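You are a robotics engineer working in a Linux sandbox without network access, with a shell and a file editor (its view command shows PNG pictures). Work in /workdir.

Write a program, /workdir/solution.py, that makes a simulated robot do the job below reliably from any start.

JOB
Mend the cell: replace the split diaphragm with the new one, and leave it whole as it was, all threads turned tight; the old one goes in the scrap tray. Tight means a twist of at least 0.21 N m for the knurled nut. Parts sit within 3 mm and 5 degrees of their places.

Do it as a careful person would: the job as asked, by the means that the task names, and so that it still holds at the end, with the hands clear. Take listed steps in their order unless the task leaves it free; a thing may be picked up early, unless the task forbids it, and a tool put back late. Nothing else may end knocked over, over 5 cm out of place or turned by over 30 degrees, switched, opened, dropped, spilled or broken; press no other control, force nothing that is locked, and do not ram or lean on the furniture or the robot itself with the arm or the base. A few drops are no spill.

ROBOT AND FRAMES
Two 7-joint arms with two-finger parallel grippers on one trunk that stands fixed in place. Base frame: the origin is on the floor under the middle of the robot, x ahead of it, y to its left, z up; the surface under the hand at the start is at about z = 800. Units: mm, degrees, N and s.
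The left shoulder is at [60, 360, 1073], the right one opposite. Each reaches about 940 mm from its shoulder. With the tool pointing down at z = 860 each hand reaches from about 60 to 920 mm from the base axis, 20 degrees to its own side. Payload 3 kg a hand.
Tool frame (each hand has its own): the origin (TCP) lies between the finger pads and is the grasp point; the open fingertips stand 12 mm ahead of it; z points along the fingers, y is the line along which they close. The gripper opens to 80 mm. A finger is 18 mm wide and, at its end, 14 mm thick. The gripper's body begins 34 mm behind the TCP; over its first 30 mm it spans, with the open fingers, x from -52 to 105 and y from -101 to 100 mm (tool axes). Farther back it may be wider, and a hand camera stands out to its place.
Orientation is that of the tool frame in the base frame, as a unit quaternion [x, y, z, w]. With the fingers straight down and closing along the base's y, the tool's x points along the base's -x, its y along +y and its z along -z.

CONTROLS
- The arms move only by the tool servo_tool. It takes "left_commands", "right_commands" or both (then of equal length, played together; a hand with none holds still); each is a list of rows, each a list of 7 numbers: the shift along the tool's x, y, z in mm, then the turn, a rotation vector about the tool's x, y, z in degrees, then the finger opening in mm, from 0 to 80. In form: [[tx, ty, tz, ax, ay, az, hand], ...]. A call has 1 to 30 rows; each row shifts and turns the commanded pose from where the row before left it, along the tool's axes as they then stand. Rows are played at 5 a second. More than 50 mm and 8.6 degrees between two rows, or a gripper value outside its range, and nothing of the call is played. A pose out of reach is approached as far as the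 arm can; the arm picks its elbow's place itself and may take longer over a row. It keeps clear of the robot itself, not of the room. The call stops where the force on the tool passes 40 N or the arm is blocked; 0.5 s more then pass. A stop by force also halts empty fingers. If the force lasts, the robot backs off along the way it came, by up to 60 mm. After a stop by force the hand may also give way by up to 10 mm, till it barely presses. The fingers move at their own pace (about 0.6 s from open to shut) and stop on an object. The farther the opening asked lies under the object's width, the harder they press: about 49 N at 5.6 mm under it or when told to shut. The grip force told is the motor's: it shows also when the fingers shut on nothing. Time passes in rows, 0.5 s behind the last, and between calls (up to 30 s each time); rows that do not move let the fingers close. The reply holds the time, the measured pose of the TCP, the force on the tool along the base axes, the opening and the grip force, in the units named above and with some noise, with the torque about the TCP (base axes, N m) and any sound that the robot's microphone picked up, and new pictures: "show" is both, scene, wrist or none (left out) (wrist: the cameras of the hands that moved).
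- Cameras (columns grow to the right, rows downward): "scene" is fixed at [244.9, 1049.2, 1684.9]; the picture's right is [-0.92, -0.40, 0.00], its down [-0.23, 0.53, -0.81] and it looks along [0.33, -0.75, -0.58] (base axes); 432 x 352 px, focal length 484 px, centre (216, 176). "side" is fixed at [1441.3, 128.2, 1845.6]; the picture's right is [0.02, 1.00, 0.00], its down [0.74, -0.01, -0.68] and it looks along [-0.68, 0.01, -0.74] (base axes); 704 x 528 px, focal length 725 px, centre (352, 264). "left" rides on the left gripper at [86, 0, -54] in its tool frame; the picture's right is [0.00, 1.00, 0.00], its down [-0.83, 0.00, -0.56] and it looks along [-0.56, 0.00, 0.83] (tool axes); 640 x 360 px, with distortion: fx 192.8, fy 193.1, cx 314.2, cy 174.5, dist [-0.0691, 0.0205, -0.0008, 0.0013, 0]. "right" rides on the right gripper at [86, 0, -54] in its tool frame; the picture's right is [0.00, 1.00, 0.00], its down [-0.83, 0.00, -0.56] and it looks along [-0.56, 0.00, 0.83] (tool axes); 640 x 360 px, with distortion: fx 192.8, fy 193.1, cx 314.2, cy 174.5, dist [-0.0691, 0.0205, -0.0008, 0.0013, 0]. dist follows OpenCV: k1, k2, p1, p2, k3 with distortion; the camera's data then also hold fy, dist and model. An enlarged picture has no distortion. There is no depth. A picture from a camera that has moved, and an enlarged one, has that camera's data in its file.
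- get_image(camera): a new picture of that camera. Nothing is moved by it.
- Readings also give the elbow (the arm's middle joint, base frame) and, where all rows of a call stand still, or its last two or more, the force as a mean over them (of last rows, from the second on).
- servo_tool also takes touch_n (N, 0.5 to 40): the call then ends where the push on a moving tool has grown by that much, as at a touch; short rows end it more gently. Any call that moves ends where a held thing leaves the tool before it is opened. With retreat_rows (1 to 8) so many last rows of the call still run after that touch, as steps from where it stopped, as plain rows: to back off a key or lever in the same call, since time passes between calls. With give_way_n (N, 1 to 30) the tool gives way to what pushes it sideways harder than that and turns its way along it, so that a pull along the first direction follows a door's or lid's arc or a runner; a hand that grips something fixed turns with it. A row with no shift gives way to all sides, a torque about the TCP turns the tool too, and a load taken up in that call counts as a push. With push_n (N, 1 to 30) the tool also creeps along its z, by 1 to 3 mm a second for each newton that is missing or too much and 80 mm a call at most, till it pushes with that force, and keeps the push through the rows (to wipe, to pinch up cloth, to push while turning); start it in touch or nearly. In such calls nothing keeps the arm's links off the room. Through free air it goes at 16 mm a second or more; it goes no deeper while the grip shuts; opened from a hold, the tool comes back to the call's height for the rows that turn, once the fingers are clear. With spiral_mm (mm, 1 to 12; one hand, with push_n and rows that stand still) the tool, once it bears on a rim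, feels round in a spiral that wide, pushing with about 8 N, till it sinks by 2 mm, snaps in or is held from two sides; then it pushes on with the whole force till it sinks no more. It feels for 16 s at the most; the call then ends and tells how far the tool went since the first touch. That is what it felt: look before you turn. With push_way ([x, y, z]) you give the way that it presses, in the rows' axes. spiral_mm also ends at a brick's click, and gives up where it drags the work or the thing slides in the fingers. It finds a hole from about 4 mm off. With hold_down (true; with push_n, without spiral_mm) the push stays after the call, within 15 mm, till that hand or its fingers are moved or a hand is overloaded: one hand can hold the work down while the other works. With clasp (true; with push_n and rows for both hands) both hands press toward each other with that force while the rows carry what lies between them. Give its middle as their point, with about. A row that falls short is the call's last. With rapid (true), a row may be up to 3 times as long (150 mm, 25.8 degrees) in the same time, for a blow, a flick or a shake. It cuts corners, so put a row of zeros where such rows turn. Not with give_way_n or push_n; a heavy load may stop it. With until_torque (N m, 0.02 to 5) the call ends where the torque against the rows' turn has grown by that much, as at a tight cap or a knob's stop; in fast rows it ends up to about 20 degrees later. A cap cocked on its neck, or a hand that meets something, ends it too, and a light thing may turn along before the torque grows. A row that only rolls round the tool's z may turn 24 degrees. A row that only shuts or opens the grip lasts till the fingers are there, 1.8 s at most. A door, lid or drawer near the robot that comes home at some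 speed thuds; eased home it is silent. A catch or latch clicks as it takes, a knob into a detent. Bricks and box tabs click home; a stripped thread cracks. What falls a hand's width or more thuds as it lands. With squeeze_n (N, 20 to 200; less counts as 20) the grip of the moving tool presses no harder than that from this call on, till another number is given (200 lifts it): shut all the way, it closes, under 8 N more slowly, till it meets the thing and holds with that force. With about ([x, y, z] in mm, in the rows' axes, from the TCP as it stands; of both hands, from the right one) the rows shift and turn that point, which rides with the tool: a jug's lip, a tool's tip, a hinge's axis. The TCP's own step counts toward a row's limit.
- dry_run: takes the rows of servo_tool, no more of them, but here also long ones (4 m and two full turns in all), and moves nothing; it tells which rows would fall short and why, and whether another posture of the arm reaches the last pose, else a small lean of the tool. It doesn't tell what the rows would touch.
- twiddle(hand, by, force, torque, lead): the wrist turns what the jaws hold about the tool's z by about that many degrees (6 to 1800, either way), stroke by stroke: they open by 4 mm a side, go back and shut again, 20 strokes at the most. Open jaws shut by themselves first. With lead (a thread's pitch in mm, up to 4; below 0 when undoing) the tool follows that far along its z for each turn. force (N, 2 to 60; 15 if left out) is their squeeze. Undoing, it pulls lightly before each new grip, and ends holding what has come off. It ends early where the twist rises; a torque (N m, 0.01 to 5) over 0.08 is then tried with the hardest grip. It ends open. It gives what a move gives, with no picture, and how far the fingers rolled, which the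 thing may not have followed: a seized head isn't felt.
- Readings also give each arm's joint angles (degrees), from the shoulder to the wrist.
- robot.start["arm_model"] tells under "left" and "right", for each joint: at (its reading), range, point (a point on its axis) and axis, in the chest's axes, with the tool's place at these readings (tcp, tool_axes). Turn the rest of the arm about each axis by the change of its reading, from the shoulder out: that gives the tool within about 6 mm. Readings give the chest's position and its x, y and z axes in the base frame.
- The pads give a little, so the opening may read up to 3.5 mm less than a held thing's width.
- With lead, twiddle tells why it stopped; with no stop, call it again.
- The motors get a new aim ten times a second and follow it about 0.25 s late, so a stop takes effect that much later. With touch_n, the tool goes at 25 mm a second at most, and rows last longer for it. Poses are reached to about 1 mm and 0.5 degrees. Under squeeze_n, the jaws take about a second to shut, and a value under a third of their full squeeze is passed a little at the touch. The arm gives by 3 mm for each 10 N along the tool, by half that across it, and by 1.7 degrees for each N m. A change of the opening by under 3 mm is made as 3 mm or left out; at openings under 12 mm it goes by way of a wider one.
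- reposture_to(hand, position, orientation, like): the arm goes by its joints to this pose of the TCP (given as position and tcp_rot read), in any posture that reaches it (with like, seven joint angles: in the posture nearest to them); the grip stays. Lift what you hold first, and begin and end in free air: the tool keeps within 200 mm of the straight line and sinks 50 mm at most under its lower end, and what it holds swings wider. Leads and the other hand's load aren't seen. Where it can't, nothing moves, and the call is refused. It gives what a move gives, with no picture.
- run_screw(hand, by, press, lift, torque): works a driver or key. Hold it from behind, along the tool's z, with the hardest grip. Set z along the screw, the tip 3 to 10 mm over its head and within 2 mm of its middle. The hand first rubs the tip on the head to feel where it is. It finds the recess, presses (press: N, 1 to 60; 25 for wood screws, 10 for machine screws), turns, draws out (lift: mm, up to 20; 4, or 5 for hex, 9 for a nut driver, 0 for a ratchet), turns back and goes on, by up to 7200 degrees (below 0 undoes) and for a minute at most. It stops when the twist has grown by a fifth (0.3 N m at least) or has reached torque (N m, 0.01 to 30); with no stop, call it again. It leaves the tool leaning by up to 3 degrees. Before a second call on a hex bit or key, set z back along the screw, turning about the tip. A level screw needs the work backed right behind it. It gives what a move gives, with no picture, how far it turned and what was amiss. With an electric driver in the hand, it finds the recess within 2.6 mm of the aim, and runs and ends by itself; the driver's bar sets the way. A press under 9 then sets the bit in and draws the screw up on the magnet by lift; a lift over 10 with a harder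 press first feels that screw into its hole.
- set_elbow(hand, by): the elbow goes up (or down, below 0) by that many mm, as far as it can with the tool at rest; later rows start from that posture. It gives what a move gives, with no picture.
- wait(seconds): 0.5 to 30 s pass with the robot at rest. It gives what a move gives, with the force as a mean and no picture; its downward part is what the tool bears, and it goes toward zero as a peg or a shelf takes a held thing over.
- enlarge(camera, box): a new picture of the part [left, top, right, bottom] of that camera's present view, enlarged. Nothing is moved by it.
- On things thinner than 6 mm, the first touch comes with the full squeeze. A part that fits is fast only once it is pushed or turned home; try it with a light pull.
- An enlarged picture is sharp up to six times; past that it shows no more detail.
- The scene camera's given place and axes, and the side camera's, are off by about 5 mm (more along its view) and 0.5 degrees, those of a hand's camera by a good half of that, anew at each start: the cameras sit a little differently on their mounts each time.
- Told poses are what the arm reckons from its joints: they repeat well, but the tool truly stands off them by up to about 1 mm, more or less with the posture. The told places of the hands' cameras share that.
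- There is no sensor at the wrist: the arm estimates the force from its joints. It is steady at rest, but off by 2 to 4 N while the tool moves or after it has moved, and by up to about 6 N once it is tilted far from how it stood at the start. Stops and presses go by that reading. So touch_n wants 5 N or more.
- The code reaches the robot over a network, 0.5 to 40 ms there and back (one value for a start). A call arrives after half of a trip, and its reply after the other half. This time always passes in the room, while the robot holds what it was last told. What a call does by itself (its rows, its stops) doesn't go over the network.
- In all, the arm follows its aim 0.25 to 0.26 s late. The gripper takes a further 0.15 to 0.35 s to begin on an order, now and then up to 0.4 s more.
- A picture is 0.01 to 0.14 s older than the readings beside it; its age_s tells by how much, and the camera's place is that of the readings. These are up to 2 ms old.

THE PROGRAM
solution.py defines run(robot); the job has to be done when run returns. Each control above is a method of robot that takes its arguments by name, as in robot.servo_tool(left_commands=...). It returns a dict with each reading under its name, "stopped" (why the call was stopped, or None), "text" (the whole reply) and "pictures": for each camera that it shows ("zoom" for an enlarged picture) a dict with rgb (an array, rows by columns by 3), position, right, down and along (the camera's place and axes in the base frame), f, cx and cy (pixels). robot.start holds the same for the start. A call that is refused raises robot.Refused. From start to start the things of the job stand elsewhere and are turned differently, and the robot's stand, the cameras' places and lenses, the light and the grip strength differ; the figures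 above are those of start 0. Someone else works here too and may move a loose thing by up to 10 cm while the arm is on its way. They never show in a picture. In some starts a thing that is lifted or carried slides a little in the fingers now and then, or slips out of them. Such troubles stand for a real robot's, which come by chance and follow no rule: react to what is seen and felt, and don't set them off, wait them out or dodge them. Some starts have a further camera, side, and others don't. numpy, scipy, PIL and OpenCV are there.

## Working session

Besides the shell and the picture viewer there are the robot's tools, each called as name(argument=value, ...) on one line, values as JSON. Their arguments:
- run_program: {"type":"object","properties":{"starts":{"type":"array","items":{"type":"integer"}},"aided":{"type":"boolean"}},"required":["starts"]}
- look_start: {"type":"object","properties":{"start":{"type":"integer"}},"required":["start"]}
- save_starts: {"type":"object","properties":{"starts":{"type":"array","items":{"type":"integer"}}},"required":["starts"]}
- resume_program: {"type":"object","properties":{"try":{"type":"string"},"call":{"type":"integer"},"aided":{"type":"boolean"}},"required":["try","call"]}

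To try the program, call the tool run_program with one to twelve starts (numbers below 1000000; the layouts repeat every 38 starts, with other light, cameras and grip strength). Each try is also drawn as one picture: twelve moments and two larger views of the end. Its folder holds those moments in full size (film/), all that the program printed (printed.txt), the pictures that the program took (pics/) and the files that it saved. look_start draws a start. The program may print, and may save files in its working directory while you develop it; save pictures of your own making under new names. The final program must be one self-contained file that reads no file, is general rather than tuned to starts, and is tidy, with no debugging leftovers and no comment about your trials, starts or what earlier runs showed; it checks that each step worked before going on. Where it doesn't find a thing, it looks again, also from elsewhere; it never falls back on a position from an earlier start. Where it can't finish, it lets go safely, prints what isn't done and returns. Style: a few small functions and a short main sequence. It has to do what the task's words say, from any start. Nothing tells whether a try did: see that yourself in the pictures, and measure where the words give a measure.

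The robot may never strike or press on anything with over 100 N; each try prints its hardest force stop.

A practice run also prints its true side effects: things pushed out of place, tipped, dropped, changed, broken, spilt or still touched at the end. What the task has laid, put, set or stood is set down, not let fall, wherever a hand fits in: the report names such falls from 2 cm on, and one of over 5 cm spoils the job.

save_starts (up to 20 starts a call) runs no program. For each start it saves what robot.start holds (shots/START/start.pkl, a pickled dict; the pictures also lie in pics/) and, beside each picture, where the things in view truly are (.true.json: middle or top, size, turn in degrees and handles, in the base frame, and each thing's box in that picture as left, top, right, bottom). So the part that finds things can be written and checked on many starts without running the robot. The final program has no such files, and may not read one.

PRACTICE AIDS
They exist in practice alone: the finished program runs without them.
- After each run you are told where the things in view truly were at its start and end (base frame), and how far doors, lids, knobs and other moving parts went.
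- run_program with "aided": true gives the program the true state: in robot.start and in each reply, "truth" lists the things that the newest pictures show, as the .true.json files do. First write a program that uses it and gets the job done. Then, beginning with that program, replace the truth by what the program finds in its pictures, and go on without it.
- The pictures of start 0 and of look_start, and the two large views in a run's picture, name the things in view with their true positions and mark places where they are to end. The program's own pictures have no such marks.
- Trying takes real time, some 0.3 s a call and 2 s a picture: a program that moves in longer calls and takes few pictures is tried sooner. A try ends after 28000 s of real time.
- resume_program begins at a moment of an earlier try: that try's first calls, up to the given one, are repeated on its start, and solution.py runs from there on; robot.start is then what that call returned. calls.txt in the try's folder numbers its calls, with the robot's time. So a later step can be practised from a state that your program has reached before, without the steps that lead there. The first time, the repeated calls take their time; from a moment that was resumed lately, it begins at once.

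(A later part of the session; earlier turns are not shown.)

```bash
cd /workdir && cat src/d_job.py
```

```text
# The job

class Bench:
    """What is known of the things on the table, and the ways to handle them."""

    def __init__(self, robot):
        self.arms = self.left, self.right = Arm(robot, 'left'), Arm(robot, 'right')
        self.nuts, self.flange = [make_nut() for _ in range(3)], make_flange()
        self.old, self.new = make_diaphragm('split diaphragm', BROWN), make_diaphragm('new diaphragm', BLACK)
        self.parts = [*self.nuts, self.flange, self.old, self.new]
        self.cell = self.tray = self.leaflet = None
        self.clutter = []

    # Finding things

    def lookouts(self, arm, centre):
        """Takes the hand high over a place and then over its surroundings, halting at each."""
        for offset in ((-100, 0), (-220, -80), (20, -120), (20, 160), (-140, -280), (-220, 240), (110, 0)):
            self.travel(arm, arm.within_reach(level_pose(centre[:2] + offset, OVERHEAD)))
            yield arm.look()

    def find_cell(self):
        """Finds the cell and, by its nuts, how the left camera sits and how high the cell stands."""
        arm, centre = self.left, np.array([700.0, 120.0])
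        cell = first_found('cell', (sight_cell(view, centre) for view in self.lookouts(arm, centre)))
        views = []
        for height, twist in ((OVERHEAD, 0), (960, 75), (960, -45), (960, -165)):
            self.travel(arm, arm.within_reach(level_pose(cell[:2] - (20, 0), height, arm.bearing(cell) + twist)))
            views.append(arm.look(cell, 80))
        arm.mount, cell = calibrate(views, cell, 9)
        level = self.feel(arm, level_pose(min(three_around(cell), key=lambda top: top[0]), NUT_SEAT))
        if abs(level) > 5:
            raise Setback('no nut is felt where one was seen')
        views = [View({**view.picture, 'position': view.picture['position'] - [0, 0, level]}, arm.mount) for view in views]
        arm.mount, self.cell = calibrate(views, cell, 9)
        self.left.level = self.right.level = self.left.level + level
        for nut, stud in zip(self.nuts, self.studs()):
            nut.pose = stud
        self.flange.pose, self.old.pose = self.seat(FLANGE_SEAT), self.seat(DIAPHRAGM_SEAT)

    def find_surroundings(self):
        """Finds the leaflet, the tray and the new diaphragm, and how the right camera sits."""
        self.left.set_fingers(80)
        self.leaflet = sight_leaflet(next(self.lookouts(self.left, self.cell)), self.cell)
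        self.find_tray(self.left, self.lookouts(self.left, self.cell))
        self.search(self.new)
        views = []
        for height in (1040, 960):
            self.travel(self.right, self.vantage(self.right, self.cell, height))
            views.append(self.right.look(self.cell, 80))
        self.right.mount, _ = calibrate(views, self.cell, 0.05)

    def find_tray(self, arm, views):
        self.tray = first_found('scrap tray', (sight_tray(view, self.cell) for view in views))

    def tray_views(self, arm):
        """Views of the tray: from close over where it was, then from all around."""
        self.travel(arm, self.vantage(arm, self.tray, 990))
        yield arm.look()
        yield from self.lookouts(arm, self.tray)

    def search(self, part):
        """Looks for a part all over the table and the cell."""
        arm, centre = self.left, self.cell if part.pose is None else part.pose
        twins = [middle_of(other, other.pose) for other in self.resting(but=part) if other.name == part.name]
        tried = []

        def allowed(view, points):
            behind = (points - self.leaflet[:3]) @ heading(self.leaflet[5] + np.array([0, 90])).T
            free = ((behind[..., 0] < 0) | (np.abs(behind[..., 1]) > LEAFLET_WIDTH / 2)) & (points[..., 0] < 980)
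            free &= apart(points, self.cell) < 80 if points[0, 0, 2] > BODY else apart(points, self.cell) > 70
            known = [view.cast(twin, points[0, 0, 2]) for twin in twins]
            known += [place for place in tried if abs(place[2] - points[0, 0, 2]) < 20]
            return free & np.all([apart(points, place) > 18 for place in known], 0)

        def sightings():
            for view in self.lookouts(arm, centre):
                for place in likely_places(view, part, centre, allowed):
                    tried.append(place)
                    pose = self.examine(arm, part, place)
                    if pose is not None and all(np.linalg.norm(middle_of(part, pose) - twin) > 12 for twin in twins):
                        yield pose

        arm.set_fingers(80)
        part.pose, part.lost = first_found(part.name, sightings()), False

    def examine(self, arm, part, place):
        """The pose of a part that lies about a place in any way, from two close views; None if it is not there."""
        views = []
        for twist in (45, -45):
            self.travel(arm, self.vantage(arm, place, place[2] + 130, twist))
            views.append(arm.look(place, part.radius + 25))
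        pose = sight(views, part, tumbled(part, place), 18, tilt=8)
        if pose is not None and views[0].shows(part.colour, placed(ring(0.4 * part.width, (0, 0, -5)), pose)).mean() > 0.3:
            return pose
        return None

    def confirm(self, arm, part, heights=(0, -2, 2)):
        """Measures a part where it is thought to lie."""
        pose = sight([arm.look(part.pose, part.radius + 15)], part, [raised(part.pose, by) for by in heights], 15)
        if pose is None:
            part.lost = True
            raise Setback(f'the {part.name} is not where it was expected')
        part.pose = pose

    def feel(self, arm, top):
        """How far over `top` the shut fingertips meet something."""
        self.travel(arm, raised(top, FINGERTIP + HOVER))
        arm.set_fingers(0)
        height = arm.touch_down(raised(top, FINGERTIP))
        arm.move(raised(top, FINGERTIP + HOVER))
        return height

    # Planning

    def seat(self, height):
        return level_pose(self.cell, height, self.cell[5])

    def studs(self):
        """The poses of the nuts when they are run down."""
        return [level_pose(top, NUT_SEAT) for top in three_around(self.cell)]

    def leaflet_points(self):
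        face = sheet([0, -LEAFLET_WIDTH / 2, 0], [0, LEAFLET_WIDTH, 0], [LEAFLET_DEPTH, 0, LEAFLET_HEIGHT], 12)
        return placed(face, self.leaflet)

    def obstacles(self, but=None):
        """Points on all that the hand has to keep clear of."""
        points = [np.empty((0, 3)), *self.clutter]
        if self.cell is not None:
            studs = three_around(self.seat(0))
            rings = [ring(67, self.seat(BODY)[:3]), ring(23, self.seat(BOSS)[:3])]
            rings += [ring(radius, stud + [0, 0, top]) for stud in studs for radius, top in ((9, 858), (4, STUD_TIP))]
            fitting = sheet([-8, -102, 833], [16, 0, 0], [0, 35, 0], 8)
            points += [np.vstack(rings)[:, 0], placed(fitting, self.seat(0)), placed(border(170, 178), self.seat(PLATE))]
        if self.leaflet is not None:
            points.append(self.leaflet_points())
        if self.tray is not None:
            points += [placed(border(*np.subtract(TRAY_SIZE, wall)), self.tray) for wall in (0, 8)]
        return np.vstack(points + [body(part, part.pose) for part in self.resting(but)])

    def resting(self, but):
        """The parts that lie in known places."""
        return [part for part in self.parts if not (part is but or part.pose is None or part.lost or self.holder(part))]

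    def holder(self, part):
        return next((arm for arm in self.arms if arm.load is part), None)

    def rate(self, arm, part, top, grip, yaws=None):
        """The part's yaw at `top` that suits the hand best with this grip, and its cost: infinite if none will do."""
        allowed = arm.yaws(top) - grip[5]
        yaws = allowed if yaws is None else np.array([yaw for yaw in yaws if allowed[0] - 8 < yaw < allowed[-1] + 8])
        if not len(yaws):
            return 0, np.inf
        poses = hand_poses(top, grip, yaws)
        room, overreach = clearance(poses, self.obstacles(but=part), part.width + 11), arm.overreach(poses)
        cost = np.abs(poses[:, 5] - arm.bearing(top)) / 30 + 60 / np.clip(room, 1, 20) + (overreach > -8)
        cost[(room < 3) | (overreach > 0)] = np.inf
        return yaws[cost.argmin()], cost.min()

    def suits(self, *arguments):
        return np.isfinite(self.rate(*arguments)[1])

    def choose_grip(self, part, tops, arms, leans):
        """The arm and the grip that best suit the part at all of the tops, or None."""
        choices = [(arm, nominal_grip(lean)) for arm in arms for lean in leans]
        costs = [abs(grip[4]) / 2 + sum(self.rate(arm, part, top, grip)[1] for top in tops) for arm, grip in choices]
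        return choices[np.argmin(costs)] if np.isfinite(min(costs)) else None

    def vantage(self, arm, target, height, twist=0):
        """The pose at this height, in reach and clear, that is closest to standing over a target."""
        yaw = arm.bearing(target)
        poses = level_pose(target, height, yaw + twist) - np.arange(0, 500, 10)[:, None] * np.r_[heading(yaw), 0, 0, 0]
        return poses[np.argmax((arm.overreach(poses) < 0) & (clearance(poses, self.obstacles(), 80) > 25))]

    def free_spot(self, part, near, margin=42):
        """The place on the table, with this margin free around the part, that is closest to `near`."""
        points = grid(level_pose(near, TABLE + part.height), 240, 10).reshape(-1, 3)
        taken = self.obstacles(but=part)
        room = np.array([apart(taken, point).min() for point in points]) - max(part.radius + 20, part.width / 2 + margin)
        cramped = 50 * np.maximum(-room, 0) + 3 * np.maximum(530 - apart(points, self.left.shoulder), 0)
        spot = points[(apart(points, np.asarray(near)) + cramped).argmin()]
        return level_pose(spot, spot[2])

    def stroke(self, stud):
        """The grip on a nut, and the first and last yaw of the longest turn that the left hand can give it."""
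        for lean in (0, 5, 8, 12, 16):
            grip, yaws = nominal_grip(lean, 4.9), self.left.yaws(stud)
            poses = hand_poses(stud, grip, yaws)
            yaws = yaws[(self.left.overreach(poses) < -4) & (clearance(poses, self.leaflet_points(), 40) > 6)]
            longest = max(np.split(yaws, np.flatnonzero(np.diff(yaws) > 7) + 1), key=len)
            if len(longest) > 17:
                return grip, longest[0], longest[-1]
        raise Setback('there is no room to turn a nut')

    # Moving things

    def travel(self, arm, goal):
        """Sends the other arm home, and this one to a pose, as low as it safely can go."""
        for mover, end in [(other, other.home) for other in self.arms if other is not arm] + [(arm, goal)]:
            if np.allclose(mover.aim, end):
                continue
            mover.untwist()
            path, obstacles = np.linspace(mover.aim, end, 25), self.obstacles()
            for height in (880, 930, 980, OVERHEAD):
                path[:, 2] = max(height, mover.aim[2], end[2])
                if clearance(path, obstacles, mover.gap, mover.load).min() > 12:
                    break
            mover.move(mover.within_reach(path[0]), mover.within_reach(path[-1]), end, step=25 if mover.load else 40)

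    def pick(self, part, arm, grip, yaws=None):
        """Takes hold of a part and lifts it; gives its pose in the hand."""
        yaw, _ = self.rate(arm, part, part.pose, grip, yaws)
        expected = part.pose
        self.travel(arm, raised(hand_poses(expected, grip, [yaw])[0], 60))
        arm.set_fingers(part.width + 14)
        self.confirm(arm, part)
        if apart(part.pose, expected) > 5:
            raise Setback(f'the {part.name} has moved')
        pose = hand_poses(part.pose, grip, [yaw])[0]
        if not arm.lower(pose) and arm.pose()[2] > pose[2] + 3:
            raise Setback(f'something is in the way of the {part.name}')
        arm.take(part)
        arm.grip = relative(arm.pose(), level_pose(part.pose, part.pose[2], part.pose[5] if part.ears else yaw))
        held = relative(part.pose, arm.pose())
        if not arm.move(raised(arm.aim, HOVER), step=5, touch_n=20):
            arm.release()
            raise Setback(f'the {part.name} does not come free')
        return held

    def stand_up(self, part):
        """Picks a tumbled part up and sets it down as upright as the hand can lean, for it to topple the rest."""
        tilt, facing = tilt_of(part.pose)
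        choices = []
        for arm, yaw, pitch in product(self.arms, facing + np.arange(-540, 541, 90 if 20 < tilt < 160 else 30), (*PITCHES, -10, 0, 20)):
            grip, end, awkwardness = tumbled_grip(part, yaw, pitch)
            choices.append((self.rate(arm, part, part.pose, grip, [yaw])[1] + awkwardness / 2, arm, grip, yaw, end))
        cost, arm, grip, yaw, pitch = min(choices, key=lambda choice: choice[0])
        if np.isinf(cost):
            raise Setback(f'no hand gets at the {part.name}')
        held = self.pick(part, arm, grip, [yaw])
        spot = self.free_spot(part, RELAY, 100)
        pose = np.r_[spot[:3], 0, pitch, arm.bearing(spot) - 135]
        pose[2] += TABLE - body(part, absolute(held, pose))[:, 2].min()
        self.travel(arm, raised(pose, HOVER))
        arm.touch_down(pose)
        arm.release()
        part.pose, part.lost = absolute(held, pose), True
        arm.move(raised(arm.aim, 60), step=10)

    def fetch(self, part, top, arms, leans=SLIGHT_LEANS):
        """Gets a part into one of the arms, held so as to suit `top`; by way of the table if no grip suits both ends."""
        for _ in range(12):
            arm = self.holder(part)
            if part.lost:
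                self.search(part)
            elif arm is None and tilt_of(part.pose)[0] > 10:
                self.stand_up(part)
            elif arm is None:
                choice = (self.choose_grip(part, [part.pose, top], arms, leans)
                          or self.choose_grip(part, [part.pose], self.arms, LEANS))
                if choice is None:
                    part.lost = True
                    raise Setback(f'no hand gets at the {part.name}')
                self.pick(part, *choice)
            elif arm in arms and abs(arm.grip[4]) < max(np.abs(leans)) + 6 and self.suits(arm, part, top, arm.grip):
                return arm
            else:
                self.set_down(arm, self.free_spot(part, RELAY))
        raise Setback(f'no grip on the {part.name} suits its place')

    def hover(self, arm, top, yaws=None):
        """Carries the arm's load over `top` and measures its grip anew; gives the load's yaw and whether it was seen."""
        part = arm.load
        yaw, cost = self.rate(arm, part, top, arm.grip, yaws)
        if np.isinf(cost):
            raise Setback(f'the {part.name} cannot be brought to its place in this grip')
        self.travel(arm, raised(hand_poses(top, arm.grip, [yaw])[0], HOVER))
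        near = level_pose(top, top[2] + HOVER, yaw)
        oval = min(1, (arm.read('opening') + 0.3 + 0.035 * arm.read('gripper_force')) / part.width) if part.soft else 1
        guesses = [near + [0, 0, by, 0, pitch, 0] for by in (0, -4) for pitch in (0, -8, 8)]
        pose = sight([arm.look(near, part.radius + 6)], part, guesses, 10, 6, oval)
        if pose is not None:
            arm.grip = relative(arm.pose(), pose)
        return yaw, pose is not None

    def let_go(self, arm, pose):
        """Opens the fingers, backs away and checks that the part stays."""
        part = arm.load
        arm.release()
        part.pose = pose
        arm.move(raised(arm.aim, 60), step=20)
        self.confirm(arm, part)

    def set_down(self, arm, top):
        """Sets the arm's load down on a flat place."""
        yaw, _ = self.hover(arm, top)
        if arm.touch_down(hand_poses(top, arm.grip, [yaw])[0]) > 10:
            self.clutter.append(ring(arm.load.radius, top[:3])[:, 0])
            raise Setback(f'something lies where the {arm.load.name} was to go')
        self.let_go(arm, level_pose(top, top[2], yaw))

    def insert(self, arm, top, entry, yaws=None):
        """Lowers the arm's load onto a seat that it first meets `entry` over `top`; gives its yaw there."""
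        part = arm.load
        yaw, seen = self.hover(arm, top, yaws)
        if not seen or not self.suits(arm, part, top, arm.grip, [yaw]):
            self.set_down(arm, self.parking(part))
            raise Setback(f'the {part.name} sat badly in the fingers')
        pose = hand_poses(top, arm.grip, [yaw])[0]
        if arm.lower(pose, entry + 2):
            if part.soft:
                arm.set_fingers(part.width - 2.5)
            if any(arm.press(pose, force) < 1.3 for force in (8, 25)):
                return yaw
        arm.move(raised(pose, HOVER), step=5, touch_n=32)
        raise Setback(f'the {part.name} does not go home')

    # The steps

    def parking(self, part):
        return self.free_spot(part, self.cell[:2] + (-90, 140))

    def lay_aside(self, part):
        if part.lost:
            self.search(part)
        if self.holder(part) or apart(part.pose, self.cell) < 100 + part.radius:
            spot = self.parking(part)
            self.set_down(self.fetch(part, spot, [self.left]), spot)

    def scrap(self):
        """Lays the split diaphragm in the scrap tray."""
        def floor():
            return level_pose(self.tray, TRAY_FLOOR + self.old.height)

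        arm = self.fetch(self.old, floor(), self.arms, SLIGHT_LEANS + (20, -20))
        self.find_tray(arm, self.tray_views(arm))
        self.set_down(arm, floor())
        self.find_tray(arm, self.tray_views(arm))
        if apart(self.old.pose, self.tray) > 35:
            raise Setback('the split diaphragm lies outside the tray')

    def fit(self, part, height, entry):
        """Puts the new diaphragm or the flange on the cell."""
        seat = self.seat(height)
        if part.lost:
            self.search(part)
        if self.holder(part) or not sits(part, seat):
            arm = self.fetch(part, seat, [self.left])
            yaw = self.insert(arm, seat, entry, seat[5] + np.arange(-360, 361, 360) if part.ears else None)
            self.let_go(arm, level_pose(seat, height, yaw))
        if part.soft:
            _log('FELT', self.feel(self.left, level_pose(seat, height, self.left.aim[5])), part.pose - seat)
        if not sits(part, seat):
            raise Setback(f'the {part.name} does not sit right')

    def go_to_nut(self, stud, grip, yaw):
        pose = hand_poses(stud, grip, [yaw])[0]
        self.travel(self.left, raised(pose, HOVER))
        self.left.set_fingers(37)
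        if not self.left.lower(pose):
            raise Setback('the fingers do not get around the nut')

    def unscrew(self, nut, stud):
        """Turns a nut till a light pull lifts it off its stud."""
        arm, (grip, first, last) = self.left, self.stroke(stud)
        if nut.lost:
            self.search(nut)
        if arm.load or not on_stud(nut, stud):
            return
        lead = (last - first) * PITCH / 360
        self.go_to_nut(stud, grip, first)
        for _ in range(int(1.5 * THREAD / (last - first))):
            arm.take(nut, 200)
            height = arm.pose()[2]
            arm.swing(raised(stud, lead + 2.5), grip, last)
            if arm.pose()[2] - height > lead + 1.4 and arm.move(raised(arm.aim, 20), step=5, touch_n=10):
                arm.grip = raised(grip, NUT_SEAT - NUT_LOOSE)
                return
            arm.release()
            arm.swing(stud, grip, first, hop=4)
        raise Setback('a nut does not come off')

    def start_nut(self, nut, stud):
        """Sets a nut on its stud and gives it a first turn."""
        arm, (grip, first, last) = self.left, self.stroke(stud)
        loose = level_pose(stud, NUT_LOOSE)
        self.fetch(nut, loose, [arm], [-grip[4]])
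        self.insert(arm, loose, 3.5, [last - 3])
        arm.swing(raised(loose, -(last - first) * PITCH / 360 - 1.5), arm.grip, first + 3, step=12)
        self.let_go(arm, loose)

    def screw_on(self, nut, stud):
        """Turns a nut down its stud, in a light grip, till it bears on the flange."""
        arm, (grip, first, last) = self.left, self.stroke(stud)
        if nut.lost:
            self.search(nut)
        if arm.load or not on_stud(nut, stud):
            self.start_nut(nut, stud)
        lead = (last - first) * PITCH / 360
        self.go_to_nut(raised(stud, lead + 1), grip, last)
        for turned in np.arange(last - first, 1.5 * THREAD, last - first):
            arm.take(nut, 25)
            arm.swing(stud, grip, first)
            twist = arm.twist()
            arm.release()
            if twist - arm.twist() > 0.13 or turned > THREAD - 200:
                nut.pose = stud
                self.confirm(arm, nut, (0, -1.5, 2, 4, 6))
                if nut.pose[2] < NUT_SEAT + 0.8:
                    return
            arm.swing(raised(stud, lead + (turned < 600)), grip, last, hop=4)
        raise Setback('a nut does not run down')

    def tighten(self, nut, stud):
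        """Turns a nut in small steps, in a firm grip, and checks the twist that it withstood over three of them."""
        arm, (grip, first, last) = self.left, self.stroke(stud)
        begin, twists = min(last, first + 190), [0, 0]
        self.go_to_nut(stud, grip, begin)
        arm.take(nut)
        for yaw in begin - np.arange(3, 100, 3):
            arm.swing(stud, grip, yaw)
            twists.append(arm.twist())
            if np.mean(twists[-3:]) > TIGHT_ENOUGH:
                break
        arm.release()
        if np.convolve(twists, np.ones(3) / 3).max() - arm.twist() < TIGHT:
            raise Setback('a nut does not come tight')

    def withdraw(self):
        for arm in self.arms:
            self.travel(arm, arm.home)


def sits(part, seat):
    return np.linalg.norm(part.pose[:3] - seat[:3]) < 2.2 and tilt_of(part.pose)[0] < 3


def on_stud(nut, stud):
    return apart(nut.pose, stud) < 3 and tilt_of(nut.pose)[0] < 10


def first_found(name, sightings):
    pose = next((pose for pose in sightings if pose is not None), None)
    if pose is None:
        raise Setback(f'the {name} is nowhere to be seen')
    return pose


def persist(step, tries=5):
    for left in reversed(range(tries)):
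        try:
            return step()
        except Setback as setback:
            if not left:
                raise
            print(f'Trying again: {setback}.')


def plan(bench):
    """The steps of the job, each with its name."""
    yield 'find the cell', bench.find_cell
    yield 'find the tray and the new diaphragm', bench.find_surroundings
    fasteners = list(zip(bench.nuts, bench.studs()))
    for nut, stud in fasteners:
        yield 'undo a nut', partial(bench.unscrew, nut, stud)
        yield 'lay the nut aside', partial(bench.lay_aside, nut)
    yield 'lift the flange off', partial(bench.lay_aside, bench.flange)
    yield 'scrap the split diaphragm', bench.scrap
    yield 'fit the new diaphragm', partial(bench.fit, bench.new, DIAPHRAGM_SEAT, BOSS + 11 - DIAPHRAGM_SEAT)
    yield 'fit the flange', partial(bench.fit, bench.flange, FLANGE_SEAT, STUD_TIP + 21 - FLANGE_SEAT)
    for nut, stud in fasteners:
        yield 'screw a nut on', partial(bench.screw_on, nut, stud)
    for nut, stud in fasteners:
        yield 'tighten a nut', partial(bench.tighten, nut, stud)


def run(robot):
    bench = Bench(robot)
    for name, step in plan(bench):
        try:
            persist(step)
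        except (Setback, robot.Refused) as trouble:
            print(f'Not done: {name}, and all steps after it ({trouble}).')
            break
    else:
        print('The cell is mended.')
    bench.withdraw()
```

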